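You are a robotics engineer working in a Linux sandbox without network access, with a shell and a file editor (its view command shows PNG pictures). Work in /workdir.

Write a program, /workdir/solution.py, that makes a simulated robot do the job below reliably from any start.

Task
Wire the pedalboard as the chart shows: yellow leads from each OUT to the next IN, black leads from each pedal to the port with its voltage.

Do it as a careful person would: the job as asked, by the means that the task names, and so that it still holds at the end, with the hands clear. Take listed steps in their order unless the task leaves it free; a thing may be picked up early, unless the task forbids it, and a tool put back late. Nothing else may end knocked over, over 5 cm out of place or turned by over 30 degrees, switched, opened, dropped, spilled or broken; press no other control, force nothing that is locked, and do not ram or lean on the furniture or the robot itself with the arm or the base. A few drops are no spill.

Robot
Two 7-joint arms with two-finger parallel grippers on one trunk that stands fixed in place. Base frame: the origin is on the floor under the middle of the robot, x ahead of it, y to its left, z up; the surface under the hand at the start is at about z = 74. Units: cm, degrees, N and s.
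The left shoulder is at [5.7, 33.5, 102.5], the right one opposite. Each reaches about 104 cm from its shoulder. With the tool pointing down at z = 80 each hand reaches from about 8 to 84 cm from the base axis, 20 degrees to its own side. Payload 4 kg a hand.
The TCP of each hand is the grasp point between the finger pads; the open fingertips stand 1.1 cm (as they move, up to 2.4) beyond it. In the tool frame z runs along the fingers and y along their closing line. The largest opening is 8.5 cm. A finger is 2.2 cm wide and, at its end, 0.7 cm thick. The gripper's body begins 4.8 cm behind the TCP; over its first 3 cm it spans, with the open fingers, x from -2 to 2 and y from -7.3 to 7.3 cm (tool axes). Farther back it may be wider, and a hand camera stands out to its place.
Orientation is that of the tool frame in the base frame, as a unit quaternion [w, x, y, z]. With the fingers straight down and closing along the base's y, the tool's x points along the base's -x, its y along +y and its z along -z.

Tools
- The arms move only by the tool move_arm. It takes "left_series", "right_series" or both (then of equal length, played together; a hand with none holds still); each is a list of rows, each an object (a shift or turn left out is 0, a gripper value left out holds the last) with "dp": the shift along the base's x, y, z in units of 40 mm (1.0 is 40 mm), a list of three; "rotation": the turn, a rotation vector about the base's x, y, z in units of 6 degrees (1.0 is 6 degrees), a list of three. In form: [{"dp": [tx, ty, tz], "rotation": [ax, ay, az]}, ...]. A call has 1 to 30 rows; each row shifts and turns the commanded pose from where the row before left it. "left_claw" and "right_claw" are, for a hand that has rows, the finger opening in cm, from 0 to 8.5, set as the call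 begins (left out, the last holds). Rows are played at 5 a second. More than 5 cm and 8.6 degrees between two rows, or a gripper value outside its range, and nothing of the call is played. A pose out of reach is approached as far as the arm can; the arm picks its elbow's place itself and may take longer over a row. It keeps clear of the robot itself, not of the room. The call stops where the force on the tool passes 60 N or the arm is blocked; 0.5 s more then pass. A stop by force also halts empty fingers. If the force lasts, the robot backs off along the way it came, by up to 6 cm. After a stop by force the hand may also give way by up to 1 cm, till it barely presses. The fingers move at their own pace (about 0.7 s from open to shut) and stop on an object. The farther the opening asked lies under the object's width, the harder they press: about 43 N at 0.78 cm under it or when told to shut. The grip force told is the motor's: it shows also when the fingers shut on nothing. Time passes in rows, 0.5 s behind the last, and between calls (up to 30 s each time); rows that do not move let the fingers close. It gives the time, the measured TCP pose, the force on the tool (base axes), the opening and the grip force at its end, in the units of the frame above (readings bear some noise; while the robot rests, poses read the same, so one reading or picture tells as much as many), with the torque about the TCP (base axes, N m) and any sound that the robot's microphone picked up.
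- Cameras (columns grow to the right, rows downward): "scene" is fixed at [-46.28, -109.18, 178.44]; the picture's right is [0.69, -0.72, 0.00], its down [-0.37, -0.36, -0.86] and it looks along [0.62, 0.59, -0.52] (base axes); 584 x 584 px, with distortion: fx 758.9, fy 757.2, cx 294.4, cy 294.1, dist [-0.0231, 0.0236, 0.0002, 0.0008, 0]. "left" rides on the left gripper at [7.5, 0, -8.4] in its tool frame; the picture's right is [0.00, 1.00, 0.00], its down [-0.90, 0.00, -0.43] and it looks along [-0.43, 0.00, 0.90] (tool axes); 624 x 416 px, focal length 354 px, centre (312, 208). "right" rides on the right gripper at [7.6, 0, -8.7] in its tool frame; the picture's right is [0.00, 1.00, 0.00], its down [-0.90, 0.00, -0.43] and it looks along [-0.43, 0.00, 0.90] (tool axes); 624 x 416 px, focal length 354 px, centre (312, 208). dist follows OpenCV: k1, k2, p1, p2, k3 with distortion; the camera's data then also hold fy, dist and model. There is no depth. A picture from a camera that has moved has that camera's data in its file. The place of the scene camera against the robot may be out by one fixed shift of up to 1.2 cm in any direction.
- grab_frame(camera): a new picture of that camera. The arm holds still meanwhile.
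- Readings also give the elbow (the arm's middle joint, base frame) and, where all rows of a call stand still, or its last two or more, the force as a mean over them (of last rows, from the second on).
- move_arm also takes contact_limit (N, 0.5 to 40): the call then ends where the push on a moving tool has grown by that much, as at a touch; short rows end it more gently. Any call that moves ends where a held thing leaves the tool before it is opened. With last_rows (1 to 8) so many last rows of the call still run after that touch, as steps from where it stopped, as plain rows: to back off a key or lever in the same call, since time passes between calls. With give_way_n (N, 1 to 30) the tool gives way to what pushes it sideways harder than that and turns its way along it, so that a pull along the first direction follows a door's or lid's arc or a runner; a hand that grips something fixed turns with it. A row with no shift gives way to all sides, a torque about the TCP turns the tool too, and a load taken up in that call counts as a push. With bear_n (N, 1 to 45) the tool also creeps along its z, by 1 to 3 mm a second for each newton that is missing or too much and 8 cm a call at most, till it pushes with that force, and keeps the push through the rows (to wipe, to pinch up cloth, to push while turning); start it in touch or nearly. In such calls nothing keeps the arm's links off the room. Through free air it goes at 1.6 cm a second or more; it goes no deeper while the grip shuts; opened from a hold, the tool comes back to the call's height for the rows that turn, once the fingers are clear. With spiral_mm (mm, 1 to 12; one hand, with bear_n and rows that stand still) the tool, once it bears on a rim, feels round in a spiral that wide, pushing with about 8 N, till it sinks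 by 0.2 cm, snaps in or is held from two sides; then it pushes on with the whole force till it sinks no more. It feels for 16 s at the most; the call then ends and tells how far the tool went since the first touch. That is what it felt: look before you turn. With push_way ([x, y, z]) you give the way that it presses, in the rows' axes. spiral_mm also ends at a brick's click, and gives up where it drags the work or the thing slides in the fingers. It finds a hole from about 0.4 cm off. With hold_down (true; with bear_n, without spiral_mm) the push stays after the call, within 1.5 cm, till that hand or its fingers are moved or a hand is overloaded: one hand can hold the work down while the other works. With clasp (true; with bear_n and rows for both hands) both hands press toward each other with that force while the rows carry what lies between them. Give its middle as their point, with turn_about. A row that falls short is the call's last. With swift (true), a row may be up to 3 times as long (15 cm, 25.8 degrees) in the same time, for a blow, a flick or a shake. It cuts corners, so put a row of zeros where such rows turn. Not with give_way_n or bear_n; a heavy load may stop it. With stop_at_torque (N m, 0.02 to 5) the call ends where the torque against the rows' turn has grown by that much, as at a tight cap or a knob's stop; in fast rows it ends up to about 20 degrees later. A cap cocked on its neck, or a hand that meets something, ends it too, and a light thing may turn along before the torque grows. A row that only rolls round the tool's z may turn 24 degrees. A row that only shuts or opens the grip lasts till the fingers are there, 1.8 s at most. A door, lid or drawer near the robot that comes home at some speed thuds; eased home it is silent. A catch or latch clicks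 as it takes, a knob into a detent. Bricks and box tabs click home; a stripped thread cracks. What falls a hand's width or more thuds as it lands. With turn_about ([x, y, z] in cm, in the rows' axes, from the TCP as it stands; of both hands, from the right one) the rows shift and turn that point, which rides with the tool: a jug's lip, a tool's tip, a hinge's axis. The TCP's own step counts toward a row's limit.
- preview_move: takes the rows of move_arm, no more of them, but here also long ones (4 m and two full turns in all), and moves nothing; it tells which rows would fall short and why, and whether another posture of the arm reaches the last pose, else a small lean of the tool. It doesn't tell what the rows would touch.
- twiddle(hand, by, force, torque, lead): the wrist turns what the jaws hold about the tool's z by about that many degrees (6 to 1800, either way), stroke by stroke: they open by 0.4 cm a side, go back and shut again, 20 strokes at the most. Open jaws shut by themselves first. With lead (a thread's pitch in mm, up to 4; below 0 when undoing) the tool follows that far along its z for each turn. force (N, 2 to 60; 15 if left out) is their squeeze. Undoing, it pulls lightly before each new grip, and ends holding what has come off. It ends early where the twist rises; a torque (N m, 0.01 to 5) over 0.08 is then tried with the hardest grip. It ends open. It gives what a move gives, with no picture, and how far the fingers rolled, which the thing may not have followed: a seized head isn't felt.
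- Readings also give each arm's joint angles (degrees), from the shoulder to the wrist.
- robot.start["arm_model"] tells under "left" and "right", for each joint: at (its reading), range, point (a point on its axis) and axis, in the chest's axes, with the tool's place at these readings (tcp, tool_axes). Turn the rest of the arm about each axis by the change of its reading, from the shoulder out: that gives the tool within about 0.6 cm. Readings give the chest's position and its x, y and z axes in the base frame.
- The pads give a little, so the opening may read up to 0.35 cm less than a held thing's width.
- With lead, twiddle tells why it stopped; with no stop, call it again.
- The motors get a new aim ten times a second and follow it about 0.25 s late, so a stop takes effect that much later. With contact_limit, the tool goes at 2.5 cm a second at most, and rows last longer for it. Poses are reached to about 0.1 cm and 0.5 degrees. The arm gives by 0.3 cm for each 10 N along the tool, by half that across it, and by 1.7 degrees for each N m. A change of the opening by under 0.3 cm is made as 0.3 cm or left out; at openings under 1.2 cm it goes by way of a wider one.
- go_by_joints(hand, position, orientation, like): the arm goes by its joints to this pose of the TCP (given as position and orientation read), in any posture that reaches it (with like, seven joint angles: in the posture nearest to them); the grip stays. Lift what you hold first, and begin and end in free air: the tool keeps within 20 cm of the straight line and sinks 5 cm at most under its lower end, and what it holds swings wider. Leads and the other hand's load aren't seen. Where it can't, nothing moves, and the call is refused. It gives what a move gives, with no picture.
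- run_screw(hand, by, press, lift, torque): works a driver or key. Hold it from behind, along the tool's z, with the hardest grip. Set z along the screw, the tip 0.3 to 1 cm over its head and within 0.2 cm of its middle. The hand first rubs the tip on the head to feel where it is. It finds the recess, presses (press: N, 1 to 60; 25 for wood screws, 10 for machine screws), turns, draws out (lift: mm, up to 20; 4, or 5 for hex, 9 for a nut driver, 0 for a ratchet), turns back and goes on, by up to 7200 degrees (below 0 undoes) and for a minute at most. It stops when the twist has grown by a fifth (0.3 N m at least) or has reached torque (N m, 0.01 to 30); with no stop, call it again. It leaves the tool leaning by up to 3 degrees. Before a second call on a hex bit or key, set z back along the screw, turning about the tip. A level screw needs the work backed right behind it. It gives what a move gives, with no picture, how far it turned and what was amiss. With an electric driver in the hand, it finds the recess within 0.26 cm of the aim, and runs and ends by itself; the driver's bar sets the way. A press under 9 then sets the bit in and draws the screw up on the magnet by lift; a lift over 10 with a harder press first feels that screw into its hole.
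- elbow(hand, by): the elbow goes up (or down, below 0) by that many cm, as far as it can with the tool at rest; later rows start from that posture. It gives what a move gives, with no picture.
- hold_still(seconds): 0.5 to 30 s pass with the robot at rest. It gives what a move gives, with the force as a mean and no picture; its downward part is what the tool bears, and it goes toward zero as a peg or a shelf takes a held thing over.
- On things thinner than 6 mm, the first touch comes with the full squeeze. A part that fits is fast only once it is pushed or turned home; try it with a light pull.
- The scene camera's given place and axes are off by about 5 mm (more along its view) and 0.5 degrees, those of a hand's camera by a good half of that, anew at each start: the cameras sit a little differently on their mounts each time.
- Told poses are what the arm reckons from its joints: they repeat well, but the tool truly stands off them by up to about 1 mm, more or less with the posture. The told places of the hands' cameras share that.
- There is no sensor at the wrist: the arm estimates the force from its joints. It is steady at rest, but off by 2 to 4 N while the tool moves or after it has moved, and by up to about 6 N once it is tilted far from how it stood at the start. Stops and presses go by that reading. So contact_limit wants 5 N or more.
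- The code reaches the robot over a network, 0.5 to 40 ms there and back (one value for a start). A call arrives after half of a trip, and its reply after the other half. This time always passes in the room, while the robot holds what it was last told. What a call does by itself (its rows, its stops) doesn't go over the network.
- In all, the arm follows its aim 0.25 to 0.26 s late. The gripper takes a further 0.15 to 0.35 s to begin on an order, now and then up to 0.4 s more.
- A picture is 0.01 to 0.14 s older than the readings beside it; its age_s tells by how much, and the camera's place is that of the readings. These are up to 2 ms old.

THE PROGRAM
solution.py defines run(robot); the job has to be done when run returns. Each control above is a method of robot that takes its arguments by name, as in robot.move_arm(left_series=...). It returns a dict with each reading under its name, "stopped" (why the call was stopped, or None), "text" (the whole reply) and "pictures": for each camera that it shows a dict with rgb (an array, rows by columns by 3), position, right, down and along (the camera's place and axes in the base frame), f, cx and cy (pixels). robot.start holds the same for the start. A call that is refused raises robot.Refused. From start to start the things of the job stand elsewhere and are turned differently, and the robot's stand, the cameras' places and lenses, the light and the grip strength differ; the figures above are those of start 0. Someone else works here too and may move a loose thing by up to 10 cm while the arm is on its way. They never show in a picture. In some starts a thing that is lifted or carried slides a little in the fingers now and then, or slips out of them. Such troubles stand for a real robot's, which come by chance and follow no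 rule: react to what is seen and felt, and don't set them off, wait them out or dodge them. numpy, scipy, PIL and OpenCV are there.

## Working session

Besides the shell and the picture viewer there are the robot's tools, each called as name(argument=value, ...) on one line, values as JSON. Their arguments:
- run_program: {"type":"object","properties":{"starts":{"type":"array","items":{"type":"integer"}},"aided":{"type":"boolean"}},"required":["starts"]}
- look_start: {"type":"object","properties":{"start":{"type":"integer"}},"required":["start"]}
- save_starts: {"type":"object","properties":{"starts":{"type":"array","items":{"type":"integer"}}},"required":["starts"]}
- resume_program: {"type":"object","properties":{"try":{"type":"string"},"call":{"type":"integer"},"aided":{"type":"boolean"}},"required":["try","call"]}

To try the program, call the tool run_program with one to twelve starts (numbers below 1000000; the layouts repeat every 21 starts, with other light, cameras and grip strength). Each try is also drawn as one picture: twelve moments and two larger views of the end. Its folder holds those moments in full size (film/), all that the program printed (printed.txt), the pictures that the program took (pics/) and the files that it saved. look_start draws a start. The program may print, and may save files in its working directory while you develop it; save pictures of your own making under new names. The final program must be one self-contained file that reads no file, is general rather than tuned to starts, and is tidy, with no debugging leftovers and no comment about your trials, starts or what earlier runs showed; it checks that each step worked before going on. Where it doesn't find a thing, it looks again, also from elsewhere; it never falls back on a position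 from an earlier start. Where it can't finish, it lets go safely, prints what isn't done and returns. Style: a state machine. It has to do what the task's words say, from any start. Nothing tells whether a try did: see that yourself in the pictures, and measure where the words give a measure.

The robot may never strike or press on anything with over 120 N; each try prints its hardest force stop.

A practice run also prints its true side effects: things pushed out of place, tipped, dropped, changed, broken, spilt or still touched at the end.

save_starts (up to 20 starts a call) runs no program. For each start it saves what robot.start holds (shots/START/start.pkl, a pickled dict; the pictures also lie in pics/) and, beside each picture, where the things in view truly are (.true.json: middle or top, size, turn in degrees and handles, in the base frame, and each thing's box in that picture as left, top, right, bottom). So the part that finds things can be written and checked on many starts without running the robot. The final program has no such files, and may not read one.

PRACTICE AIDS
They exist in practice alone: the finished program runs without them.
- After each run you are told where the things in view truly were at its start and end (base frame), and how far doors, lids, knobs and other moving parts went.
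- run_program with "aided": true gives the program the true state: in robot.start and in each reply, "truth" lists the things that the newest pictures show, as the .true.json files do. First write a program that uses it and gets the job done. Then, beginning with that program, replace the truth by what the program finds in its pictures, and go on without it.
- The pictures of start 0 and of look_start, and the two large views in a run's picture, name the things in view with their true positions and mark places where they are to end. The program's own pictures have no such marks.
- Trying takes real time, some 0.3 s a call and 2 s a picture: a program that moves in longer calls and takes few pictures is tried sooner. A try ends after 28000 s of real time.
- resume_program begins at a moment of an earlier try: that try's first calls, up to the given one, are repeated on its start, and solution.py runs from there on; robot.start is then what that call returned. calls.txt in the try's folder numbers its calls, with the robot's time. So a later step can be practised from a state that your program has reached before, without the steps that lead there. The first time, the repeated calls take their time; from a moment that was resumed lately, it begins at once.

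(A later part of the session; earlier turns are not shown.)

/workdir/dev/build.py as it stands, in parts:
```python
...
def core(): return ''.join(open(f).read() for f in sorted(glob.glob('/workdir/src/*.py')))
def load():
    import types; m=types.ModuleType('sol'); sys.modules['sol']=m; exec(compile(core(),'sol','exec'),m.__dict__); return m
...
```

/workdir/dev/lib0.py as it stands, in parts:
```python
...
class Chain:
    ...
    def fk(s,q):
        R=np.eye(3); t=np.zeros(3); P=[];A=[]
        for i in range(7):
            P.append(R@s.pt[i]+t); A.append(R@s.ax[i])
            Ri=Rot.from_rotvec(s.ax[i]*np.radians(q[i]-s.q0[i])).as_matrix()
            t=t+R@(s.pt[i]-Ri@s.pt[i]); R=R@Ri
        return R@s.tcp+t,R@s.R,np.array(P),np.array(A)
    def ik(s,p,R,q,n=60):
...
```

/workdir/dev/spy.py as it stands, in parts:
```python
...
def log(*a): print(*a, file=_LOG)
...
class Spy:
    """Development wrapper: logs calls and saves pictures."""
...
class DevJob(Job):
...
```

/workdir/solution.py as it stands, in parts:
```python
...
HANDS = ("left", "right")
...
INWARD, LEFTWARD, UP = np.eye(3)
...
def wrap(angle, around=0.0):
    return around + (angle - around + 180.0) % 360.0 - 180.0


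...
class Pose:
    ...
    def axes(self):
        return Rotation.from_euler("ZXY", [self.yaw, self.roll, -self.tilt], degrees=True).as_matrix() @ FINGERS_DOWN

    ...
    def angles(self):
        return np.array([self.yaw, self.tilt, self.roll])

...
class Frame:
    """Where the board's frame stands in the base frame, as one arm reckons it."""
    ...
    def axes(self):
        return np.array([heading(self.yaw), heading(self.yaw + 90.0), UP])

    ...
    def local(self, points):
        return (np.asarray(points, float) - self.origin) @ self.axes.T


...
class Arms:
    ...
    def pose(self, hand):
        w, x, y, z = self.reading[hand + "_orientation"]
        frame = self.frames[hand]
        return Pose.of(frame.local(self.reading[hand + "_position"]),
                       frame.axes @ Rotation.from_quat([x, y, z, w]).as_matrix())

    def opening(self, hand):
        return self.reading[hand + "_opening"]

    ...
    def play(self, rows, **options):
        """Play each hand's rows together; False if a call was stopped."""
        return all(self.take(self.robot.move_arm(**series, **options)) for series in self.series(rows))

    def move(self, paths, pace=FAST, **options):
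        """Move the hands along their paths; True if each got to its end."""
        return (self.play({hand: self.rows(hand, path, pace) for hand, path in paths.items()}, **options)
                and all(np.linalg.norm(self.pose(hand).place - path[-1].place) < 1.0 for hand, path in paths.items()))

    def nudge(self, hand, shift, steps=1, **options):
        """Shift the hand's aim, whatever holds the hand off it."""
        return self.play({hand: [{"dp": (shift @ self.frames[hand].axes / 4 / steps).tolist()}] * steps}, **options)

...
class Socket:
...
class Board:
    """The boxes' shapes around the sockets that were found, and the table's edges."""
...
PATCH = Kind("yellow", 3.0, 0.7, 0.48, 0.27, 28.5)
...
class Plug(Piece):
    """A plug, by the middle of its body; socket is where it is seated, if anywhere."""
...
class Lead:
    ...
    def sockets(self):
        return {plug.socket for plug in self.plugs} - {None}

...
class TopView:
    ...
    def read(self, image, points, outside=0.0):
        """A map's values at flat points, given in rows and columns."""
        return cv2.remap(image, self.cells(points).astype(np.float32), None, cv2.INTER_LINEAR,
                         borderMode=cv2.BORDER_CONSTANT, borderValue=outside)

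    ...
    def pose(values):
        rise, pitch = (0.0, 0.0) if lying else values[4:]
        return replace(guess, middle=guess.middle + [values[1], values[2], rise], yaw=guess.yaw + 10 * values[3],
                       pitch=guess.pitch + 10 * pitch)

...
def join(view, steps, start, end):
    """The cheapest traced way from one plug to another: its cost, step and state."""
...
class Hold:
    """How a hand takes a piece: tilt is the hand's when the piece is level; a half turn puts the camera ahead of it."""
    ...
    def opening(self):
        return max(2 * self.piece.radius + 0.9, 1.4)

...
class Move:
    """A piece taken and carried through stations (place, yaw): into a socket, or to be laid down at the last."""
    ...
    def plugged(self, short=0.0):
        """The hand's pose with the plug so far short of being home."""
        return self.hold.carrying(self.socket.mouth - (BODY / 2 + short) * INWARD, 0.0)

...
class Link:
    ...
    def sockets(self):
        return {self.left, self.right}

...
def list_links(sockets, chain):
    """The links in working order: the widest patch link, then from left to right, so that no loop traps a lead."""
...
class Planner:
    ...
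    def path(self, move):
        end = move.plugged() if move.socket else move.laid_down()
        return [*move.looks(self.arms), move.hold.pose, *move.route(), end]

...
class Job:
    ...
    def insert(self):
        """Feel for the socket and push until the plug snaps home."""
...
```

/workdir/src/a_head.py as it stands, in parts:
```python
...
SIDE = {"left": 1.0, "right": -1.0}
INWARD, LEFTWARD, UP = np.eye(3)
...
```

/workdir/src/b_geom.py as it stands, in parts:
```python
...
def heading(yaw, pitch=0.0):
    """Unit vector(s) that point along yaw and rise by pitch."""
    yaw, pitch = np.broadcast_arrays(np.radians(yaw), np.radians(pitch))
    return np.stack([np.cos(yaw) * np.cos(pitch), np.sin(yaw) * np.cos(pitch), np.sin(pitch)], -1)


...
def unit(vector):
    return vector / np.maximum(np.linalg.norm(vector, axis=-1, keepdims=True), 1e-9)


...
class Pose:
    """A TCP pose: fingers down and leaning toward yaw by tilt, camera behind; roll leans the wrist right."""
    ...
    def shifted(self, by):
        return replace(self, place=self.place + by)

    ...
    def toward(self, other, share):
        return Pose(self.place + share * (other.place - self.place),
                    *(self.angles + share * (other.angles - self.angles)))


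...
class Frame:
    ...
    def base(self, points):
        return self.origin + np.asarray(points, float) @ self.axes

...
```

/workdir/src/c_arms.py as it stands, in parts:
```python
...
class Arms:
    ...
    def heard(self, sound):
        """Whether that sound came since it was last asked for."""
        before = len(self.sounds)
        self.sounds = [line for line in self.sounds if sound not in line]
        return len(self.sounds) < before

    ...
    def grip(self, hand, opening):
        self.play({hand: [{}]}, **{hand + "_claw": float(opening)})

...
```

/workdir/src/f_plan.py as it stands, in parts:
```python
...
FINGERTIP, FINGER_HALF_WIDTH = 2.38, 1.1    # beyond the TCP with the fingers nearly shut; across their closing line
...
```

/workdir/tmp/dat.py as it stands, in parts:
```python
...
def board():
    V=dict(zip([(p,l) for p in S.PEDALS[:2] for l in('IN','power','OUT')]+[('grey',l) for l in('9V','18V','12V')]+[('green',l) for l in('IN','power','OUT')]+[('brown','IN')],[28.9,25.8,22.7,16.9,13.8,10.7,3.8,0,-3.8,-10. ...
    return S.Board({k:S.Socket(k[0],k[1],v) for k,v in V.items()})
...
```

View /workdir/tmp/v.png

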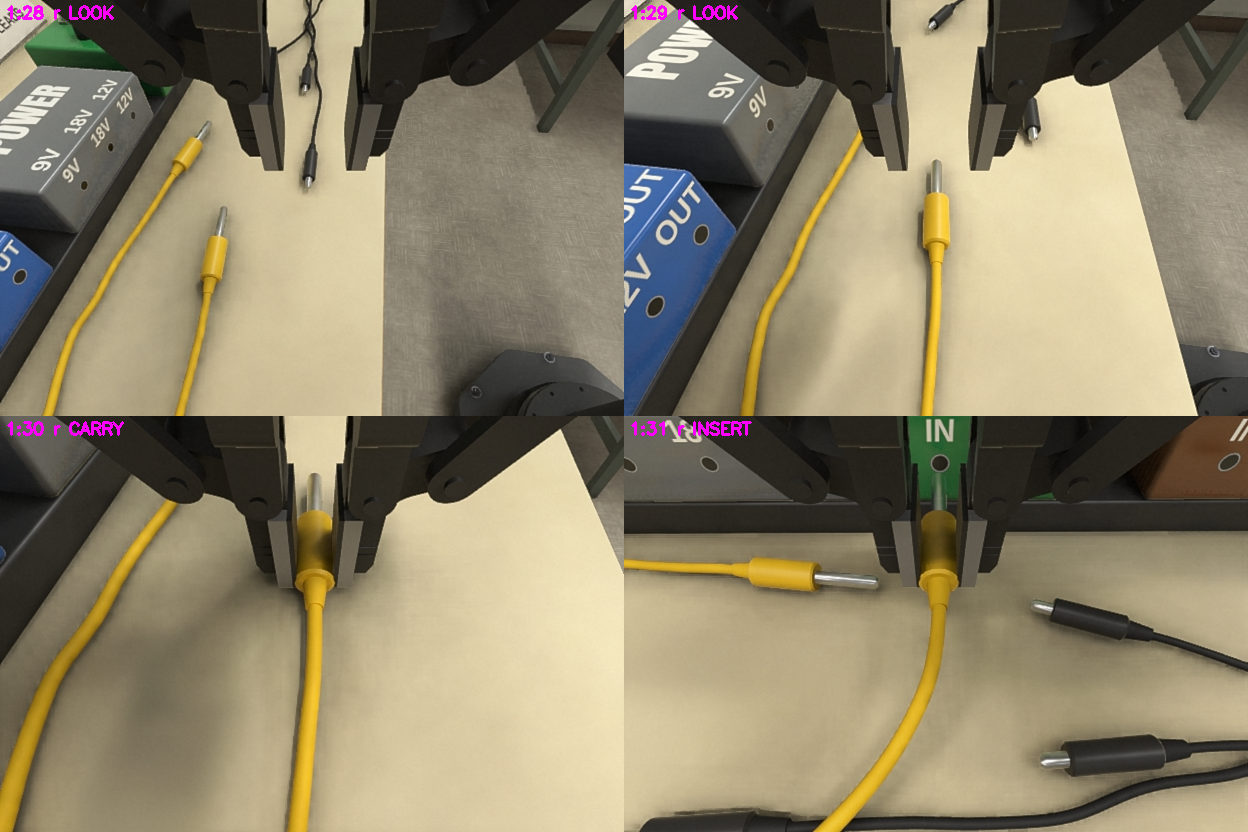

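```bash
cd /workdir && cat > dev/resume.py <<'E'
"""usage: resume.py RUN SURVEY extra.py  -> solution.py = core + spy + restored state (DUMP) + extra"""
import sys,pickle,numpy as np
sys.path.insert(0,'/workdir/dev'); import build
run,k=sys.argv[1],int(sys.argv[2]); D=pickle.load(open(f'/workdir/runs/{run}/s{k:03d}.pkl','rb'))
T=lambda x:np.asarray(x).tolist()
DUMP=dict(sockets={k:(l,float(v)) for k,(l,v) in D['sockets'].items()},edges=T(D['edges']),seated=D['seated'],frames={h:(T(o),float(y)) for h,(o,y) in D['frames'].items()},mounts={h:T(m) for h,m in D['mounts'].items()},shoulders={h:T(m) for h,m in D['shoulders'].items()},tried=D['tried'],call=D['call'])
code='''
DUMP=%r
def restored(robot):
    spy = Spy(robot); spy.start = dict(robot.start); spy.start.setdefault('chest position', [0, 0, 0]); spy.start.setdefault('arm_model', {h: {'point': [[0, 0, 0]] * 2} for h in HANDS})
    job = DevJob(spy); a = spy.arms = job.arms
    a.frames = {h: Frame(np.array(o), y) for h, (o, y) in DUMP['frames'].items()}; a.mounts = {h: np.array(m) for h, m in DUMP['mounts'].items()}; a.shoulders = {h: np.array(m) for h, m in DUMP['shoulders'].items()}
    job.sockets = {k: Socket(k[0], l, v) for k, (l, v) in DUMP['sockets'].items()}; job.board = Board(job.sockets); job.board.front, job.board.left, job.board.right = DUMP['edges']; job.board.edges_known = True
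    job.links = list_links(job.sockets, ['red', 'blue', 'green', 'brown']); job.seated = {s for s in job.sockets.values() if (s.box, s.label) in DUMP['seated']}; job.tried = [job.links[i] for i in DUMP['tried']]
    return spy, job
'''%DUMP
open('/workdir/solution.py','w').write(build.core()+open('/workdir/dev/spy.py').read()+code+''.join(open(f).read() for f in sys.argv[3:]))
print('survey call',D['call'])
E
cat > dev/x1.py <<'E'
def run(robot):
    spy, job = restored(robot); a = job.arms; H = 'left'; a.nudge(H, 0 * UP)
    sock = job.sockets['green', 'IN']; F = a.frames[H]
    def truth():
        d = spy.grab_frame(camera=H); P = a.pose(H)
        t = min([t for t in d['truth'] if 'plug' in t['name']], key=lambda t: np.linalg.norm(F.local(t['centre']) - P.place))
        return '%s y%.0f t%.0f' % (F.local(t['centre']), wrap(t['yaw'] + 90 - F.yaw) % 180, t['tilt'])
    def state(tag):
        P = a.pose(H); log('NOTE', tag, P.place, P.angles.round(1), (np.array(a.reading[H + '_force']) @ F.axes.T).round(1), (np.array(a.reading[H + '_moment']) @ F.axes.T).round(2), a.opening(H), a.sounds); a.sounds = []
    hold = Hold(H, Plug(PATCH, np.array([0, 0, 0.7]), 0.0), 12.0); mv = Move(hold, [], sock)
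    log('NOTE home', mv.plugged().place, 'grip', a.reading[H + '_grasp_force'])
    a.move({H: [mv.plugged(3.5)]}, pace=0.6); state('ready'); log('NOTE', truth())
    for i in range(22):
        a.play({H: [{'dp': (0.2 * F.axes[0] / 4).tolist()}, {}, {}]}); s = list(a.sounds); state('in%d' % i)
        if s or a.reading[H + '_force'] @ F.axes[0] < -30: break
    log('NOTE', truth())
    for i in range(20):
        a.play({H: [{'dp': (-0.2 * F.axes[0] / 4).tolist()}, {}, {}]}); state('out%d' % i)
    log('NOTE', truth())
E
python3 dev/resume.py 009_start9 2 dev/x1.py
```

```text
survey call 65
```

resume_program(try="009_start9", call=77, aided=true)

```text
start 9: the program ran to its end; ended at 166 s after 45 calls; force stops 0; side effects: pb lead b is still touched; picture: runs/010_start9/film.png
truly, at the start (base frame, cm): patch lead middle [55.2, 28.3, 74.4]; patch plug middle [54.6, 45.6, 74.7], turned 2.0 degrees; patch plug middle [55.7, 11.0, 74.7], turned 2.0 degrees; patch lead middle [59.1, 22.9, 74.4]; patch plug middle [59.1, 40.3, 74.7], turned 0.0 degrees; patch plug middle [59.1, 5.5, 74.7], turned 0.0 degrees; patch lead middle [65.6, 22.3, 74.4]; patch plug middle [68.3, 39.4, 74.7], turned -9.0 degrees; patch plug middle [62.9, 5.2, 74.7], turned -9.0 degrees; power lead middle [64.0, -30.9, 74.4]; power plug middle [68.1, -12.8, 74.5], turned -11.0 degrees; power plug middle [60.3, -49.2, 74.5], turned -11.0 degrees; power lead middle [56.9, -15.4, 74.3]; power plug middle [53.8, 2.8, 74.6], turned 10.0 degrees; power plug middle [60.1, -33.8, 74.6], turned 10.0 degrees; power lead middle [64.4, -23.4, 74.3]
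truly, at the end (base frame, cm): patch lead middle [54.9, 27.2, 74.4]; patch plug middle [54.9, 44.6, 74.7], turned -1.0 degrees; patch plug middle [57.2, 10.1, 74.7], turned 15.0 degrees; patch lead middle [56.4, 1.8, 76.1]; patch plug middle [57.0, 18.0, 74.8], turned -10.0 degrees; patch plug middle [66.8, -7.9, 78.0], turned 90.0 degrees; patch lead middle [55.3, -40.3, 74.4]; patch plug middle [60.0, -23.7, 74.7], turned -19.0 degrees; patch plug middle [52.7, -57.5, 74.7], turned -6.0 degrees; power lead middle [62.7, -31.0, 74.4]; power plug middle [67.6, -13.4, 74.6], turned -23.0 degrees; power plug middle [60.2, -49.3, 74.6], turned -11.0 degrees; power lead middle [56.6, -15.5, 74.3]; power plug middle [53.7, 2.8, 74.6], turned 10.0 degrees; power plug middle [60.1, -33.8, 74.6], turned 13.0 degrees; power lead middle [60.9, -34.6, 74.4]
```

```bash
cd /workdir && grep NOTE runs/010_start9/log.txt | cut -c6- | sed 's/  */ /g; s/\[ /[/g'
```

```text
home [-2.19 -9.08 6.04] grip 42.7
ready [-5.75 -9.1 6.01] [-0.1 11.8 0. ] [-0.7 -1.8 -1. ] [0.3 -0.11 0.16] 1.41 []
[-3.99 -9.06 4.07] y0 t90
in0 [-5.51 -9.08 6.04] [-0.1 11.8 0. ] [-0.9 -0.9 -0.4] [0.2 -0.13 0.2 ] 1.41 []
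in1 [-5.29 -9.06 6.07] [-0.1 11.8 0. ] [-1.4 -2.2 -0.2] [0.28 -0.24 0.16] 1.41 []
in2 [-5.07 -9.07 6.05] [-0.1 11.8 0. ] [0.2 0.1 0.8] [-0.08 -0. 0.14] 1.41 []
in3 [-4.97 -9.12 6.03] [-0.2 11.7 -0.1] [-1.6 -1. 0.7] [-0.16 -0.05 0.04] 1.41 []
in4 [-4.69 -9.2 6.06] [-0.3 11.8 -0.1] [-2.8 -2.5 -1.2] [-0.13 -0.46 -0.02] 1.41 []
in5 [-4.5 -9.2 6.08] [-0.3 11.8 -0.2] [-1.8 -4.5 -0.9] [0.14 -0.31 0.03] 1.41 []
in6 [-4.34 -9.18 6.07] [-0.3 11.8 -0.2] [-1.8 -2.9 -1. ] [-0.09 -0.3 -0.02] 1.41 []
in7 [-4.16 -9.18 6.09] [-0.5 11.7 -0.2] [-3.5 -2.7 0.4] [-0.05 -0.26 -0.07] 1.41 []
in8 [-4.02 -9.18 6.09] [-0.3 11.7 -0.1] [-6.2 -2.6 1.3] [0.03 -0.34 0. ] 1.41 []
in9 [-3.97 -9.18 6.1 ] [-0.2 11.5 -0.1] [-7.7 -1.8 0.5] [-0.04 -0.36 0. ] 1.41 []
in10 [-3.61 -9.19 6.07] [-0.5 11.7 -0.2] [-4.9 -3.7 0.9] [-0.03 -0.42 -0.04] 1.41 []
in11 [-3.46 -9.2 6.09] [-0.3 11.6 -0.1] [-5.5 -2.5 -0.1] [-0.09 -0.31 -0.01] 1.41 []
in12 [-3.36 -9.23 6.1 ] [-0.3 11.5 -0.1] [-9.7 -0.8 2.1] [-0.09 -0.37 0.08] 1.41 []
in13 [-3.31 -9.23 6.11] [-0.2 11.3 0. ] [-9.6 -1.4 1.1] [0.03 -0.15 0.1 ] 1.41 []
in14 [-3.26 -9.21 6.04] [-0.2 11.3 0. ] [-10.7 -0.3 3.2] [0.02 0.07 0.16] 1.41 []
in15 [-3.18 -9.22 6.09] [-0.3 11. 0. ] [-13. 0.4 3.9] [-0.02 0.24 0.19] 1.41 []
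in16 [-3.12 -9.25 6.04] [-0.1 10.8 0.2] [-15.7 3.1 3.7] [-0.12 0.31 0.23] 1.41 []
in17 [-2.66 -9.25 6.07] [-0.2 10.9 0. ] [-13.2 -2.8 3.2] [0.33 0.05 0.32] 1.41 []
in18 [-2.45 -9.22 6.06] [-0.2 11. 0. ] [-13.2 -0.2 4.3] [0.03 0.04 0.24] 1.41 []
in19 [-2.2 -9.23 6.06] [-0.2 11.1 0. ] [-10.7 -2.6 1.6] [0.18 0.09 0.23] 1.41 ['heard: snap']
[-0.49 -9.25 4.07] y0 t91
out0 [-2.2 -9.23 6.05] [-0.2 11.3 -0.1] [-6.7 -3.8 0.7] [0.15 0.05 0.18] 1.41 []
out1 [-2.21 -9.21 6.05] [-0.3 11.5 -0.2] [-2.3 -6.1 -0.5] [0.1 -0.02 0.12] 1.41 []
out2 [-2.22 -9.21 6.05] [-0.2 11.7 -0.3] [0. -6.7 -1. ] [0.07 -0.09 0.09] 1.41 []
out3 [-2.23 -9.2 6.05] [-0.4 12. -0.4] [4.7 -8.8 -2.2] [0.07 -0.14 0. ] 1.41 []
out4 [-2.23 -9.19 6.05] [-0.4 12.1 -0.5] [7.3 -9.7 -3.1] [0.05 -0.16 -0.03] 1.41 []
out5 [-2.41 -9.19 6.07] [-0.5 12.2 -0.5] [9.8 -8.7 -2.5] [-0.13 -0.12 -0.15] 1.41 []
out6 [-2.59 -9.21 6.05] [-0.4 12.2 -0.5] [10.7 -8.3 -2.4] [-0.05 0.08 -0.17] 1.41 []
out7 [-2.82 -9.18 6.09] [-0.5 12.2 -0.5] [11.8 -9.5 -2. ] [0.06 0.22 -0.19] 1.41 []
out8 [-3. -9.16 6.07] [-0.5 12.2 -0.5] [9.8 -7.9 -1.5] [-0.11 -0.04 -0.23] 1.41 []
out9 [-3.19 -9.18 6.09] [-0.5 12.2 -0.5] [10. -8.3 -2.3] [-0.06 -0.01 -0.21] 1.41 []
out10 [-3.67 -9.18 6.11] [-0.5 11.9 -0.3] [1.7 -6.3 0.7] [0.11 -0.16 -0.12] 1.41 []
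out11 [-3.9 -9.18 6.09] [-0.5 11.9 -0.3] [1.3 -4.3 0.6] [-0.25 -0.35 -0.25] 1.41 []
out12 [-4.26 -9.17 6.1 ] [-0.3 11.9 -0.2] [-1.9 -3.7 1.4] [0.02 -0.2 -0.11] 1.41 ['heard: pop']
out13 [-4.35 -9.19 6.08] [-0.4 11.9 -0.3] [0.7 -5.4 0. ] [0.13 -0.16 -0.08] 1.41 []
out14 [-4.63 -9.17 6.09] [-0.3 11.8 -0.2] [0.5 -6.4 -0.5] [0.36 -0.07 -0.03] 1.41 []
out15 [-4.9 -9.18 6.07] [-0.3 11.8 -0.2] [-0.6 -5.2 -0.5] [0.24 -0.22 0. ] 1.41 []
out16 [-5.07 -9.07 6.03] [-0.1 11.8 0. ] [-2.1 -2.7 -0.5] [0.18 -0.25 0.09] 1.41 []
out17 [-5.2 -9.06 6.03] [-0.1 11.8 0. ] [-0.4 -0.9 0.4] [0.11 -0.16 0.12] 1.41 []
out18 [-5.46 -9.1 6.04] [-0.1 11.8 0. ] [-0.4 -1.9 0.4] [0.19 -0.11 0.08] 1.41 []
out19 [-5.67 -9.05 6.05] [-0.1 11.8 0. ] [-1.1 -2.1 0.2] [0.19 -0.25 0.03] 1.41 []
[-3.89 -9.06 3.97] y0 t90
```

```bash
cd /workdir && grep -E "#(13[0-9]|14[0-9]|15[0-7]) " runs/009_start6/log.txt | grep -v "pic" | cut -c1-330 | sed 's/ r\[.*q\[[^]]*\]//' ; cat tmp/kin.py; python3 - <<'E'
import pickle
s=pickle.load(open('/workdir/shots/6/start.pkl','rb'))
print(s['arm_model']['left']); print(s['chest position'])
E
```

```text
   #130 t=219.1 move l[-13.16 14.41 2.61] [-88 -3 0] op0.36 F[2 0 0] q[-48 71 -78 115 -104 -74 -20]   ["left joints allow a turn about the tool's z of: [200.0, -210.0]"]
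   #131 t=221.2 move l[-10.99 0.96 7.68] [-84 0 0] op0.36 F[2 0 0] q[-34 70 -80 93 -111 -80 -17]   ["left joints allow a turn about the tool's z of: [190.0, -200.0]"]
   #132 t=222.3 move l[-10.96 0.96 3.23] [-84 0 0] op0.36 F[0 -2 0] q[-33 73 -77 96 -106 -76 -19]   ["left joints allow a turn about the tool's z of: [190.0, -200.0]"]
   #133 t=223.5 move l[-10.96 0.98 3.31] [-84 0 0] op1.37 F[0 -2 0] q[-33 73 -77 96 -106 -76 -19]   ["left joints allow a turn about the tool's z of: [190.0, -200.0]"]
   #134 t=225.2 move l[-12.98 0.92 12.31] [-84 0 0] op1.37 F[1 0 -2] q[-33 65 -84 94 -114 -82 -19]   ["left joints allow a turn about the tool's z of: [200.0, -200.0]"]
   #135 t=228.3 move l[-25. 30.37 40.89] [0 8 0] op1.37 F[3 -2 -1] q[-108 36 -143 103 -151 -104 -78]   ["left joints allow a turn about the tool's z of: [280.0, -140.0]", "right joints allow a turn about the tool's z of: [170.0, -190.0]"]
   #139 t=233.6 move l[-19.99 23.95 15.45] [88 13 0] op2.36 F[2 0 0] q[-165 -16 -153 124 -175 -49 -124]   ["left joints allow a turn about the tool's z of: [300.0, -50.0]", "right joints allow a turn about the tool's z of: [180.0, -220.0]"]
   #141 t=234.9 move l[-15.37 24.69 11.6 ] [88 13 -1] op2.36 F[1 0 -1] q[-176 -23 -158 122 -176 -41 -120]   ['left hand out of reach, approached as far as the arm can: row 3 (row 3: joint 1, 5 at its end (1 is at the shoulder); short by 3.3 cm and 1.0 
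   #142 t=236.7 move l[-17.36 24.68 20.67] [88 12 -1] op2.36 F[1 -3 -1] q[-159 -12 -142 117 -176 -59 -119]   ["left joints allow a turn about the tool's z of: [300.0, -50.0]"]
   #143 t=240.4 move l[-25. 30.26 40.91] [0 8 0] op2.36 F[3 -1 -1] q[-130 29 -147 104 -157 -97 -61]   ["left joints allow a turn about the tool's z of: [280.0, -140.0]", "right joints allow a turn about the tool's z of: [170.0, -190.0]"]
   #146 t=243.9 elbo l[-25. 30.28 40.9 ] [0 8 0] op2.36 F[2 -1 0] q[-112 34 -144 104 -152 -102 -76] {'by': -2.1570166631798213}  
   #148 t=247.9 move l[-20.04 22.23 15.08] [88 20 0] op2.36 F[2 0 -1] q[-154 -23 -147 119 -175 -54 -130]   ["left joints allow a turn about the tool's z of: [310.0, -40.0]", "right joints allow a turn about the tool's z of: [180.0, -220.0]"]
   #150 t=249.2 move l[-12.89 23.95 9.36] [88 20 0] op2.36 F[2 2 -1] q[-170 -33 -154 115 -175 -45 -123]   ["left joints allow a turn about the tool's z of: [300.0, -50.0]", "right joints allow a turn about the tool's z of: [180.0, -220.0]"]
   #152 t=250.7 move l[-12.85 25.56 4.26] [88 20 0] op2.36 F[1 1 -1] q[-174 -39 -155 119 -176 -35 -121]   ["left joints allow a turn about the tool's z of: [300.0, -50.0]"]
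   #153 t=253.7 move l[-12.69 25.61 2.61] [88 20 0] op2.36 F[0 0 0] q[-174 -41 -156 119 -176 -32 -122] {'contact_limit': 6.0} STOP stopped in row 11 (left hand): the force on the tool changed by as much as was asked; the commanded pose now lies on the row's line, as far along ["left joints allow a turn about the tool's z of: [30
   #154 t=254.5 move l[-12.7 25.62 2.71] [88 20 0] op2.36 F[1 0 -1] q[-174 -41 -156 119 -176 -32 -122]   ["left joints allow a turn about the tool's z of: [300.0, -50.0]"]
   #155 t=255.8 move l[-12.72 25.62 2.67] [88 20 0] op1.41 F[1 0 0] q[-174 -41 -156 119 -176 -32 -122]   ["left joints allow a turn about the tool's z of: [300.0, -50.0]"]
   #157 t=259.8 move l[-8.96 22. 8.03] [4 20 0] op1.41 F[0 1 -1] q[-175 -27 -156 134 -173 -5 -40]   ['left hand out of reach, approached as far as the arm can: row 14 (row 14: joint 1, 5 at its end (1 is at the shoulder); short by 0.4 cm and 4.0 degrees)', "left joints allow a turn about the tool's z of: [220.0, -130.0]"]
import sys; sys.path.insert(0,'dev'); import build; S=build.load()
import pickle,numpy as np
exec(open('dev/lib0.py').read().split('class Bot:')[0])
d=pickle.load(open('shots/1/start.pkl','rb')); chest=np.array(d['chest position'])
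C={h:Chain(d['arm_model'][h],chest) for h in S.HANDS}
def swivel(h,q):
    p,R,P,A=C[h].fk(q); a=S.unit(P[5]-P[1]); e=P[3]-P[1]; e-=a*(e@a); up=S.unit(S.UP-a*a[2]); out=np.cross(up,a)*S.SIDE[h]
    return np.degrees(np.arctan2(e@out,e@up))
def follow(h,q,a,b,n=25,W=np.ones(7)):
    for k in range(1,n+1):
        t=a.toward(b,k/n); q,e=C[h].ik(t.place,t.axes,q)
    return q,e
if __name__=='__main__':
    P=S.Pose; A=np.array
    seq=[P(A([44,-36,106.])),P(A([42,-24,112.]),0,22),P(A([70.7-16.76,-6.6-13.21,115]),12,48),P(A([70.7-14.3,-6.6-16,94]),0,25),P(A([70.7-11.5,-6.6-13.9,92.2]),-13.8,25),P(A([70.7-9.9,-6.6-16,87.4]),0,35),P(A([70.7-7.3,-6.6-21.2,89.5]),35,25),P(A([70.7-5.44,-6.6-17.7,93.2]),12,8),P(A([70.7-25,-6.6-30,115]),0,8)]
    q=A([-57,30,-82,91,-150,-86,-27.]); q,_=C['right'].ik(seq[0].place,seq[0].axes,q)
    for a,b in zip(seq,seq[1:]): q,e=follow('right',q,a,b); print(q.round(),round(swivel('right',q)))
    for q in ([-57,30,-82,91,-150,-86,-27],[-81,16,-118,102,-151,-68,-42],[-78,14,-107,109,-138,-33,-39],[-25,33,-58,108,-121,-44,-64],[-11,36,-49,101,-118,-49,-81],[-8,35,-33,115,-86,-26,-99],[-42,58,-75,96,-117,-49,-12],[-20,54,-65,71,-128,-75,-28],[-62,26,-89,80,-151,-91,-22]): print(q,round(swivel('right',A(q,float))))
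{'at': [23.69, 20.03, 64.0, 83.32, -17.91, 87.68, -140.39], 'range': [[-175.0, 175.0], [-126.0, 126.0], [-175.0, 175.0], [2.0, 145.0], [-175.0, 175.0], [-117.0, 117.0], [-175.0, 175.0]], 'point': [[6.0, 33.0, -12.84], [6.22, 33.49, 0.0], [13.07, 31.18, 19.77], [20.05, 27.81, 39.34], [36.47, 40.62, 38.31], [44.64, 47.36, 37.89], [44.65, 47.36, 21.14]], 'axis': [[0.0, 0.0, -1.0], [0.4018, 0.9157, 0.0], [0.3136, -0.1376, 0.9395], [-0.5972, 0.7407, 0.3078], [0.7697, 0.6371, -0.0398], [-0.6376, 0.7704, 0.0006], [0.0002, 0.0009, -1.0]], 'slides': [False, False, False, False, False, False, False], 'tcp': [44.65, 47.37, 6.94], 'tool_axes': [[-1.0, 0.0, -0.0002], [0.0, 1.0, 0.0009], [0.0002, 0.0009, -1.0]]}
[-0.0, -0.0, 102.48]
```

```bash
cd /workdir && sed -n '/^class Chain/,/^class Bot/p' dev/lib0.py; cat > tmp/kin3.py <<'E'
import sys,re; sys.path.insert(0,'dev'); import build; S=build.load()
import pickle,numpy as np
exec(open('dev/lib0.py').read().split('class Bot:')[0])
np.set_printoptions(suppress=True,linewidth=200,precision=1)
run=sys.argv[1]; n=int(run.split('start')[1])
d=pickle.load(open(f'shots/{n%21}/start.pkl','rb')); chest=np.array(d['chest position'])
C={h:Chain(d['arm_model'][h],chest) for h in S.HANDS}
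D=pickle.load(open(f'runs/{run}/s000.pkl','rb')); F={h:S.Frame(*D['frames'][h]) for h in S.HANDS}
def swivel(h,q):
    p,R,P,A=C[h].fk(q); a=S.unit(P[5]-P[1]); e=P[3]-P[1]; e-=a*(e@a); up=S.unit(S.UP-a*a[2]); out=np.cross(up,a)*S.SIDE[h]
    return np.degrees(np.arctan2(e@out,e@up))
last={}
for l in open(f'runs/{run}/log.txt'):
    m=re.match(r'\s+#(\d+) t=\S+ (\w+)',l)
    if not m or int(m[1])<=D['call']: continue
    for h,p,a,q in re.findall(r' ([lr])\[([^]]*)\] \[([^]]*)\] op\S+ F\[[^]]*\] q\[([^]]*)\]',l):
        h='left' if h=='l' else 'right'; p,a,q=(np.array(x.split(),float) for x in (p,a,q)); P=S.Pose(p,*a)
        if h in last and m[2]=='move' and np.linalg.norm(last[h][0].place-p)>12:
            A,q0=last[h]; qq=q0
            for k in range(1,21):
                t=A.toward(P,k/20); qq,e=C[h].ik(F[h].base(t.place),F[h].axes.T@t.axes,qq)
            print(m[1],h[0],'from',q0,round(swivel(h,q0)),'to',q,round(swivel(h,q)),'model',qq.round(),round(swivel(h,qq)))
        last[h]=P,q
E
python3 tmp/kin3.py 009_start6 | grep " l " | head -40
```

```text
class Chain:
    def __init__(s,m,chest):
        s.q0=np.array(m['at']); s.pt=np.array(m['point'])+chest; s.ax=np.array(m['axis']); s.ax/=np.linalg.norm(s.ax,axis=1)[:,None]
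        s.tcp=np.array(m['tcp'])+chest; s.R=np.array(m['tool_axes']).T; s.rng=np.array(m['range'])
    def fk(s,q):
        R=np.eye(3); t=np.zeros(3); P=[];A=[]
        for i in range(7):
            P.append(R@s.pt[i]+t); A.append(R@s.ax[i])
            Ri=Rot.from_rotvec(s.ax[i]*np.radians(q[i]-s.q0[i])).as_matrix()
            t=t+R@(s.pt[i]-Ri@s.pt[i]); R=R@Ri
        return R@s.tcp+t,R@s.R,np.array(P),np.array(A)
    def ik(s,p,R,q,n=60):
        q=np.array(q,float)
        for _ in range(n):
            pp,RR,P,A=s.fk(q)
            e=np.r_[p-pp,30*Rot.from_matrix(R@RR.T).as_rotvec()]
            if np.linalg.norm(e)<0.02: break
            J=np.vstack([np.cross(A,pp-P).T,30*A.T])
            d=J.T@np.linalg.solve(J@J.T+4*np.eye(6),e)
            d=np.degrees(d); d*=min(1,15/np.abs(d).max())
            q=np.clip(q+d,s.rng[:,0],s.rng[:,1])
        return q,np.linalg.norm(e)

class Bot:
38 l from [  -2.   70.  -49.   53. -153.  -32. -151.] 46 to [-101.   38. -144.  103. -149. -107.  -84.] 67 model [-103.   37. -144.  103. -150. -106.  -83.] 65
42 l from [-101.   38. -144.  103. -149. -107.  -84.] 67 to [ -82.   95. -133.  134. -115. -100.   -9.] 128 model [ -76.  100. -140.  134. -115. -108.  -13.] 137
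50 l from [ -81.  105. -108.  127.  -90.  -89.    6.] 114 to [   3.   88. -101.   46.  -84.  -76.   -1.] 100 model [   3.   89. -105.   46.  -79.  -78.   -1.] 104
54 l from [   4.   84. -102.   47.  -85.  -79.   -4.] 100 to [ -84.   45. -147.  103. -146. -116. -102.] 88 model [ -82.   46. -147.  103. -146. -117. -103.] 89
59 l from [-106.   36. -144.  103. -151. -105.  -80.] 61 to [-103.   80. -116.  117. -111. -108.   27.] 103 model [ -99.   87. -123.  117. -110. -117.   22.] 113
71 l from [-104.   74. -104.  119. -110.  -94.   28.] 89 to [-135.   27. -148.  103. -159.  -96.  -57.] 35 model [-135.   27. -148.  103. -159.  -96.  -57.] 35
76 l from [-113.   34. -144.  103. -152. -102.  -74.] 56 to [ -79.   72. -110.  121. -116.  -97.  -10.] 91 model [ -79.   74. -112.  121. -115.  -99.  -11.] 94
88 l from [ -75.   76. -106.  118. -110.  -97.   -1.] 92 to [-114.   33. -144.  103. -153. -102.  -73.] 53 model [-114.   33. -144.  103. -153. -102.  -73.] 54
92 l from [-114.   33. -144.  103. -153. -102.  -73.] 53 to [ -68.   65. -102.  120. -114.  -76.  -15.] 80 model [ -68.   65. -102.  120. -114.  -75.  -15.] 79
101 l from [-64.  79. -86. 114. -96. -70. -11.] 80 to [ -31.   66.  -72.   98. -100.  -74. -108.] 62 model [ -32.   70.  -77.   97.  -97.  -79. -108.] 68
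120 l from [ -53.   63.  -91.  116. -111.  -68.  -16.] 71 to [-113.   34. -144.  103. -152. -102.  -74.] 56 model [-113.   34. -144.  103. -153. -102.  -74.] 54
124 l from [-113.   34. -144.  103. -152. -102.  -74.] 56 to [ -51.   57.  -95.  119. -122.  -79.  -21.] 68 model [ -51.   57.  -96.  119. -122.  -79.  -21.] 69
131 l from [ -48.   71.  -78.  115. -104.  -74.  -20.] 69 to [ -34.   70.  -80.   93. -111.  -80.  -17.] 70 model [ -34.   69.  -80.   94. -110.  -79.  -18.] 70
135 l from [ -33.   65.  -84.   94. -114.  -82.  -19.] 70 to [-108.   36. -143.  103. -151. -104.  -78.] 61 model [-109.   35. -144.  103. -151. -104.  -78.] 59
139 l from [-108.   36. -143.  103. -151. -104.  -78.] 61 to [-165.  -16. -153.  124. -175.  -49. -124.] -9 model [-164.  -16. -152.  124. -175.  -49. -125.] -9
143 l from [-159.  -12. -142.  117. -176.  -59. -119.] -10 to [-130.   29. -147.  104. -157.  -97.  -61.] 40 model [-140.   26. -150.  103. -160.  -95.  -54.] 32
148 l from [-112.   34. -144.  104. -152. -102.  -76.] 55 to [-154.  -23. -147.  119. -175.  -54. -130.] -14 model [-155.  -23. -147.  119. -175.  -54. -130.] -14
160 l from [-163.  -11. -147.  129. -168.  -25.  -45.] -8 to [-139.   26. -149.  103. -160.  -95.  -55.] 32 model [-158.   23. -157.  103. -165.  -92.  -43.] 20
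165 l from [-113.   34. -144.  103. -152. -102.  -74.] 56 to [ -28.   61.  -81.   83. -131.  -82.  -17.] 66 model [ -28.   61.  -81.   83. -132.  -82.  -16.] 66
177 l from [ -26.   62.  -76.   85. -119.  -80.  -11.] 63 to [-114.   33. -144.  103. -153. -102.  -73.] 53 model [-115.   33. -143.  103. -154. -102.  -72.] 53
181 l from [-114.   33. -144.  103. -153. -102.  -73.] 53 to [ -46.   54.  -83.  113. -115.  -52.  -20.] 60 model [ -46.   54.  -83.  113. -115.  -52.  -21.] 59
198 l from [ -22.   42.  -43.   86. -136.  -61.  -78.] 29 to [ -12.  -21.    2.  104. -175.  -90.  -30.] 1 model [ -11.  -21.    3.  104. -175.  -90.  -31.] 2
203 l from [ -57.   37.  -92.   91. -143.  -90.  -36.] 52 to [ -24.   26.  -45.  120. -149.  -64. -169.] 20 model [ -25.   26.  -46.  120. -148.  -64. -170.] 21
220 l from [ -55.   29.  -48.  111. -139.  -46.  -61.] 24 to [-125.   30. -145.  103. -156.  -98.  -64.] 44 model [ -12.  -21.    2.  104. -175.  -90.  -31.] 1
224 l from [-125.   30. -145.  103. -156.  -98.  -64.] 44 to [ -64.   50. -104.  134. -128.  -71.   -9.] 65 model [ -64.   49. -103.  134. -129.  -70.   -8.] 63
236 l from [ -59.   55.  -88.  122. -120.  -71.  -12.] 63 to [-123.   30. -145.  103. -156.  -99.  -66.] 44 model [-124.   30. -145.  103. -156.  -99.  -65.] 45
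240 l from [-123.   30. -145.  103. -156.  -99.  -66.] 44 to [ -76.   55. -105.  134. -122.  -64.  -16.] 71 model [ -76.   55. -105.  134. -122.  -64.  -16.] 71
249 l from [-68.  71. -80. 131. -95. -59. -18.] 70 to [-73.  54. -71. 128. -97. -56. -96.] 52 model [-74.  59. -77. 129. -95. -62. -97.] 59
257 l from [ -78.   46.  -81.  114. -117.  -64.  -74.] 52 to [-115.   33. -145.  104. -153. -101.  -73.] 52 model [-115.   33. -144.  103. -153. -101.  -72.] 53
260 l from [-115.   33. -145.  104. -153. -101.  -73.] 52 to [ -73.   42. -106.   89. -138.  -97.  -30.] 66 model [ -73.   42. -107.   90. -137.  -97.  -30.] 65
```

```bash
cd /workdir && cat > dev/x2.py <<'E'
def run(robot):
    spy, job = restored(robot); a = job.arms; H = 'left'; a.nudge(H, 0 * UP)
    sock = job.sockets['green', 'IN']; F = a.frames[H]
    def truth():
        d = spy.grab_frame(camera=H); P = a.pose(H)
        t = min([t for t in d['truth'] if 'plug' in t['name']], key=lambda t: np.linalg.norm(F.local(t['centre']) - P.place))
        return '%s y%.0f t%.0f loc %s' % (F.local(t['centre']), wrap(t['yaw'] + 90 - F.yaw) % 180, t['tilt'], (F.local(t['centre']) - P.place) @ P.axes)
    def state(tag, ok=True):
        P = a.pose(H); log('NOTE   ', tag, '' if ok else 'STOP', P.place, P.angles.round(1), (np.array(a.reading[H + '_force']) @ F.axes.T).round().astype(int), a.opening(H), a.sounds or ''); a.sounds = []
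    def pose(short, dv, dh, dy, dp):
        tip = np.array([3.0 - short, -9.22 + dv, 4.12 + dh]); axis = heading(dy, dp)
        lean = Pose(np.zeros(3), dy, 12.0 + dp)
        return lean.shifted(tip - 4.7 * axis - FINGERTIP * lean.axes[:, 2] + 0.39 * -UP)
    for test in [(0, 0, 0, 0), (.2, 0, 0, 0), (0, .2, 0, 0), (0, -.2, 0, 0), (-.3, 0, 0, 0), (0, 0, 3, 0), (0, 0, 0, -4), (0, 0, 0, 4), (0, 0, -5, 0), (0, 0, 0, 8), (0, 0, 0, -8)]:
        log('NOTE', test)
        a.move({H: [pose(4.2, *test), pose(3.5, *test)]}, pace=0.5); state('ready')
        ok = a.nudge(H, 1.3 * INWARD, 6, contact_limit=7.0); state('enter', ok)
        if ok:
            ok = a.nudge(H, 3.6 * INWARD, 12, contact_limit=25.0); state('push', ok)
            a.nudge(H, -1.0 * INWARD, 2); state('ease')
        P = a.pose(H); ok = a.nudge(H, (-6.4 - P.place[0]) * INWARD, 12); state('out', ok); log('NOTE   ', truth())
        if a.opening(H) < 1: break
E
python3 dev/resume.py 009_start9 2 dev/x2.py
```

```text
survey call 65
```

resume_program(try="009_start9", call=77, aided=true)

```text
start 9: the program ran to its end; ended at 218 s after 63 calls; force stops 0; side effects: pb lead b is still touched; picture: runs/011_start9/film.png
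truly, at the start (base frame, cm): patch lead middle [55.2, 28.3, 74.4]; patch plug middle [54.6, 45.6, 74.7], turned 2.0 degrees; patch plug middle [55.7, 11.0, 74.7], turned 2.0 degrees; patch lead middle [59.1, 22.9, 74.4]; patch plug middle [59.1, 40.3, 74.7], turned 0.0 degrees; patch plug middle [59.1, 5.5, 74.7], turned 0.0 degrees; patch lead middle [65.6, 22.3, 74.4]; patch plug middle [68.3, 39.4, 74.7], turned -9.0 degrees; patch plug middle [62.9, 5.2, 74.7], turned -9.0 degrees; power lead middle [64.0, -30.9, 74.4]; power plug middle [68.1, -12.8, 74.5], turned -11.0 degrees; power plug middle [60.3, -49.2, 74.5], turned -11.0 degrees; power lead middle [56.9, -15.4, 74.3]; power plug middle [53.8, 2.8, 74.6], turned 10.0 degrees; power plug middle [60.1, -33.8, 74.6], turned 10.0 degrees; power lead middle [64.4, -23.4, 74.3]
truly, at the end (base frame, cm): patch lead middle [54.8, 27.4, 74.4]; patch plug middle [54.6, 44.7, 74.7], turned 0.0 degrees; patch plug middle [56.7, 10.1, 74.7], turned 14.0 degrees; patch lead middle [57.7, 1.6, 76.1]; patch plug middle [57.0, 17.7, 74.8], turned -16.0 degrees; patch plug middle [69.1, -8.1, 78.1], turned 90.0 degrees; patch lead middle [55.3, -40.3, 74.4]; patch plug middle [60.0, -23.7, 74.7], turned -19.0 degrees; patch plug middle [52.7, -57.5, 74.7], turned -6.0 degrees; power lead middle [62.7, -31.0, 74.4]; power plug middle [67.6, -13.4, 74.6], turned -23.0 degrees; power plug middle [60.2, -49.3, 74.6], turned -11.0 degrees; power lead middle [57.3, -15.4, 74.3]; power plug middle [55.5, 3.0, 74.6], turned 11.0 degrees; power plug middle [60.1, -33.8, 74.6], turned 14.0 degrees; power lead middle [60.9, -34.6, 74.4]
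```

```bash
cd /workdir && grep NOTE runs/011_start9/log.txt | cut -c6- | sed 's/\([^ ]\)  */\1 /g; s/\[ /[/g' | grep -v ready
```

```text
(0, 0, 0, 0)
   enter [-4.44 -9.22 6.03] [-0.1 11.8 0. ] [-2 -3 0] 1.41 
   push STOP [-2.14 -9.27 6.07] [0.1 11.4 0.4] [-4 0 -1] 1.41 ['heard: snap']
   ease [-2.58 -9.2 6.1 ] [-0.2 12.3 -0.2] [10 -5 -5] 1.41 
   out [-6.88 -9.22 6.06] [-0.1 11.7 0.1] [-1 -1 1] 1.41 ['heard: pop']
   [-5.19 -9.26 4.07] y0 t90 loc [-1.25 -0.05 2.29]
(0.2, 0, 0, 0)
   enter [-4.47 -9.2 6.03] [-0.3 12.1 -0.1] [-1 -3 0] 1.41 
   push STOP [-2.16 -9.26 6.11] [-0.2 11.9 0.1] [-3 -3 2] 1.41 ['heard: snap']
   ease [-2.55 -9.21 6.11] [-0.2 13. -0.7] [10 -8 0] 1.41 
   out [-6.91 -9.03 6. ] [0.4 12.4 -0.1] [0 -2 1] 1.41 ['heard: pop']
   [-5.19 -9.06 3.87] y0 t91 loc [-1.22 -0.04 2.45]
(0, 0.2, 0, 0)
   enter [-4.41 -9.21 6.29] [-0.2 12. 0.1] [0 -3 -2] 1.41 
   push STOP [-2.13 -9.25 6.21] [-0.3 11.1 0.2] [-4 -2 1] 1.41 ['heard: snap']
   ease [-2.42 -9.19 6.33] [-0.4 12.6 -0.1] [10 -6 -3] 1.41 
   out [-7.11 -9.28 6.14] [-0.4 11.8 0.3] [-1 -2 0] 1.41 ['heard: pop']
   [-5.39 -9.26 3.97] y179 t89 loc [-1.24 0.02 2.48]
(0, -0.2, 0, 0)
   enter [-4.39 -9.23 6.03] [-0.1 12.2 -0.1] [-4 -3 0] 1.41 
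   push STOP [-3.98 -9.3 6.08] [0.1 11.4 0.4] [-5 1 3] 1.41 
   ease [-4.9 -9.11 5.94] [-0.2 11.9 -0.2] [-1 -3 1] 1.41 
   out [-6.42 -9.17 6.06] [-0.1 11.9 -0.2] [-1 -2 0] 1.41 
   [-4.69 -9.16 3.87] y0 t95 loc [-1.24 0.02 2.5 ]
(-0.3, 0, 0, 0)
   enter STOP [-5.08 -9.46 6. ] [-0.1 11.9 -0.2] [-2 -1 -1] 1.41 
   out [-6.39 -9.53 5.99] [0.4 12. -0.1] [0 -1 0] 1.41 
   [-4.69 -9.56 3.87] y0 t95 loc [-1.22 -0.04 2.43]
(0, 0, 3, 0)
   enter [-4.36 -9.47 6.07] [2.9 12.2 0.1] [0 -2 2] 1.41 
   push STOP [-4.14 -9.51 6.06] [2.6 11. 0.5] [-4 0 2] 1.41 
   ease [-5.06 -9.42 6.04] [3. 12. 0.3] [-1 -1 0] 1.41 
   out [-6.38 -9.48 5.95] [3. 12. 0.3] [0 -2 0] 1.41 
   [-4.69 -9.36 3.67] y3 t94 loc [-1.18 0.01 2.58]
(0, 0, 0, -4)
   enter [-4.29 -9.21 6.42] [-0.2 8.4 0. ] [-2 -2 0] 1.41 
   push STOP [-1.93 -9.3 6.4 ] [-0.2 7.2 0.1] [-5 -1 1] 1.37 ['heard: snap']
   ease [-2.29 -9.16 6.54] [-0.1 8.9 -0.4] [11 -8 -3] 1.37 
   out [-6.97 -9.21 6.46] [-0.1 8.1 -0.1] [0 -1 0] 1.37 ['heard: pop']
   [-5.39 -9.16 4.07] y0 t91 loc [-1.23 0.05 2.59]
(0, 0, 0, 4)
   enter [-4.61 -9.24 5.72] [-0.1 15.9 -0.1] [-4 -1 2] 1.37 
   push STOP [-4.48 -9.28 5.55] [0.2 15.1 -0. ] [-2 0 1] 1.33 
   ease [-5.41 -9.23 5.66] [0.2 16.1 0.1] [1 0 1] 1.33 
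   out [-6.45 -9.25 5.66] [0.1 16.1 0.2] [-2 -1 1] 1.33 
   [-4.59 -9.26 3.37] y0 t99 loc [-1.15 -0.03 2.72]
(0, 0, -5, 0)
   enter STOP [-4.81 -8.73 6.09] [-5.1 11.7 -0.4] [-1 -2 0] 1.33 
   out [-6.39 -8.8 6.03] [-5.1 11.7 -0.3] [0 1 -1] 1.33 
   [-4.79 -8.96 3.67] y175 t96 loc [-1.1 -0.01 2.64]
(0, 0, 0, 8)
   enter [-4.8 -9.24 5.36] [-0.2 20. 0.1] [-4 2 2] 1.33 
   push STOP [-4.63 -9.27 5.16] [0.1 19.1 0. ] [-3 -2 2] 1.29 
   ease [-5.5 -9.12 5.33] [0.2 20.1 -0.2] [-1 0 0] 1.26 
   out [-6.48 -9.17 5.31] [0.2 20.1 -0.2] [-1 -3 0] 1.26 
   [-4.49 -9.16 3.07] y179 t103 loc [-1.1 0.01 2.79]
(0, 0, 0, -8)
   enter [-4.09 -9.22 6.78] [-0.3 4.2 0. ] [-2 -2 0] 1.26 
   push [-2.75 -9.32 6.64] [-0.5 3.3 0.1] [-13 3 1] 1.18 
   ease [-2.99 -9.2 7.1 ] [-0.3 4.4 -0.1] [-2 -2 1] 0.0 
   out STOP [-3.53 -9.2 7.09] [-0.3 4.4 -0.1] [-2 -2 1] 0.0 
   [-1.59 -9.26 4.07] y0 t91 loc [-1.71 -0.04 3.16]
```

```bash
cd /workdir && cat > dev/x3.py <<'E'
def run(robot):
    spy, job = restored(robot); a = job.arms; H = 'left'; a.nudge(H, 0 * UP)
    F = a.frames[H]; V = -9.24
    def truth():
        d = spy.grab_frame(camera=H); P = a.pose(H)
        t = min([t for t in d['truth'] if 'plug' in t['name']], key=lambda t: np.linalg.norm(F.local(t['centre']) - P.place))
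        pitch = t['tilt'] - 90; c = F.local(t['centre'])
        return (c + 3.55 * heading(P.yaw, pitch) - P.place) @ P.axes, P.tilt - pitch
    def state(tag, ok=True):
        P = a.pose(H); d = (P.place + P.axes @ tip)[0]
        out.append('%s%s d%.2f h%.2f F%s%s' % (tag, '' if ok else '!', d, P.place[2], (np.array(a.reading[H + '_force']) @ F.axes.T).round().astype(int).tolist(), ' SNAP' * a.heard('snap'))); return d
    def pose(depth, dv, dh, dy, dp):
        lean = Pose(np.zeros(3), dy, rel + dp)
        return lean.shifted(np.array([depth, V + dv, 4.09 + dh]) - lean.axes @ tip)
    def push(depth, limit, over, pace=0.25):
        way = depth + over - (a.pose(H).place + a.pose(H).axes @ tip)[0]
        return a.nudge(H, way * INWARD, max(int(way / pace), 1), contact_limit=limit)
    for test in [(0, -.15, 0, 0), (0, .15, 0, 0), (0, -.3, 0, 0), (0, .3, 0, 0), (0, 0, 3, 0), (0, 0, 0, -4), (0, 0, 0, 4), (.25, 0, 0, 0), (0, 0, -5, 0), (0, 0, 0, 8), (0, 0, 0, -8)]:
        tip, rel = truth(); out = []
        a.move({H: [pose(-1.2, *test), pose(-.5, *test)]}, pace=0.5); state('ready')
        ok = push(0.8, 7.0, 0); d = state('enter', ok)
        if d < 0.4:
            a.move({H: [pose(-.5, 0, 0, 0, 0)]}, pace=0.5); ok = push(0.8, 7.0, 0); d = state('again', ok)
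        h0 = a.pose(H).place[2]
        for rise in (0, .25, -.25, .5, -.5):
            if rise: a.nudge(H, (h0 + rise - a.pose(H).place[2]) * UP - 0.2 * INWARD, 2)
            ok = push(1.7, 12.0, 0.5); d = state('r%.2f' % rise, ok)
            if d > 1.5: break
        ok = push(3.0, 25.0, 1.4, 0.3); d = state('home', ok)
        log('NOTE', test, 'tip', tip, 'rel %.0f' % rel, '\nNOTE     ', ' | '.join(out))
        a.grip(H, 2.0); hold = Hold(H, Plug(PATCH, np.array([d - 3 - 1.55, V, 4.09]), 0.0), 12.0); a.move({H: [hold.pose.shifted(0.2 * UP)]}, pace=0.3); a.grip(H, 0)
        a.nudge(H, (-6.6 - a.pose(H).place[0]) * INWARD, 14)
        if a.opening(H) < 1: break
E
python3 dev/resume.py 009_start9 2 dev/x3.py
```

```text
survey call 65
```

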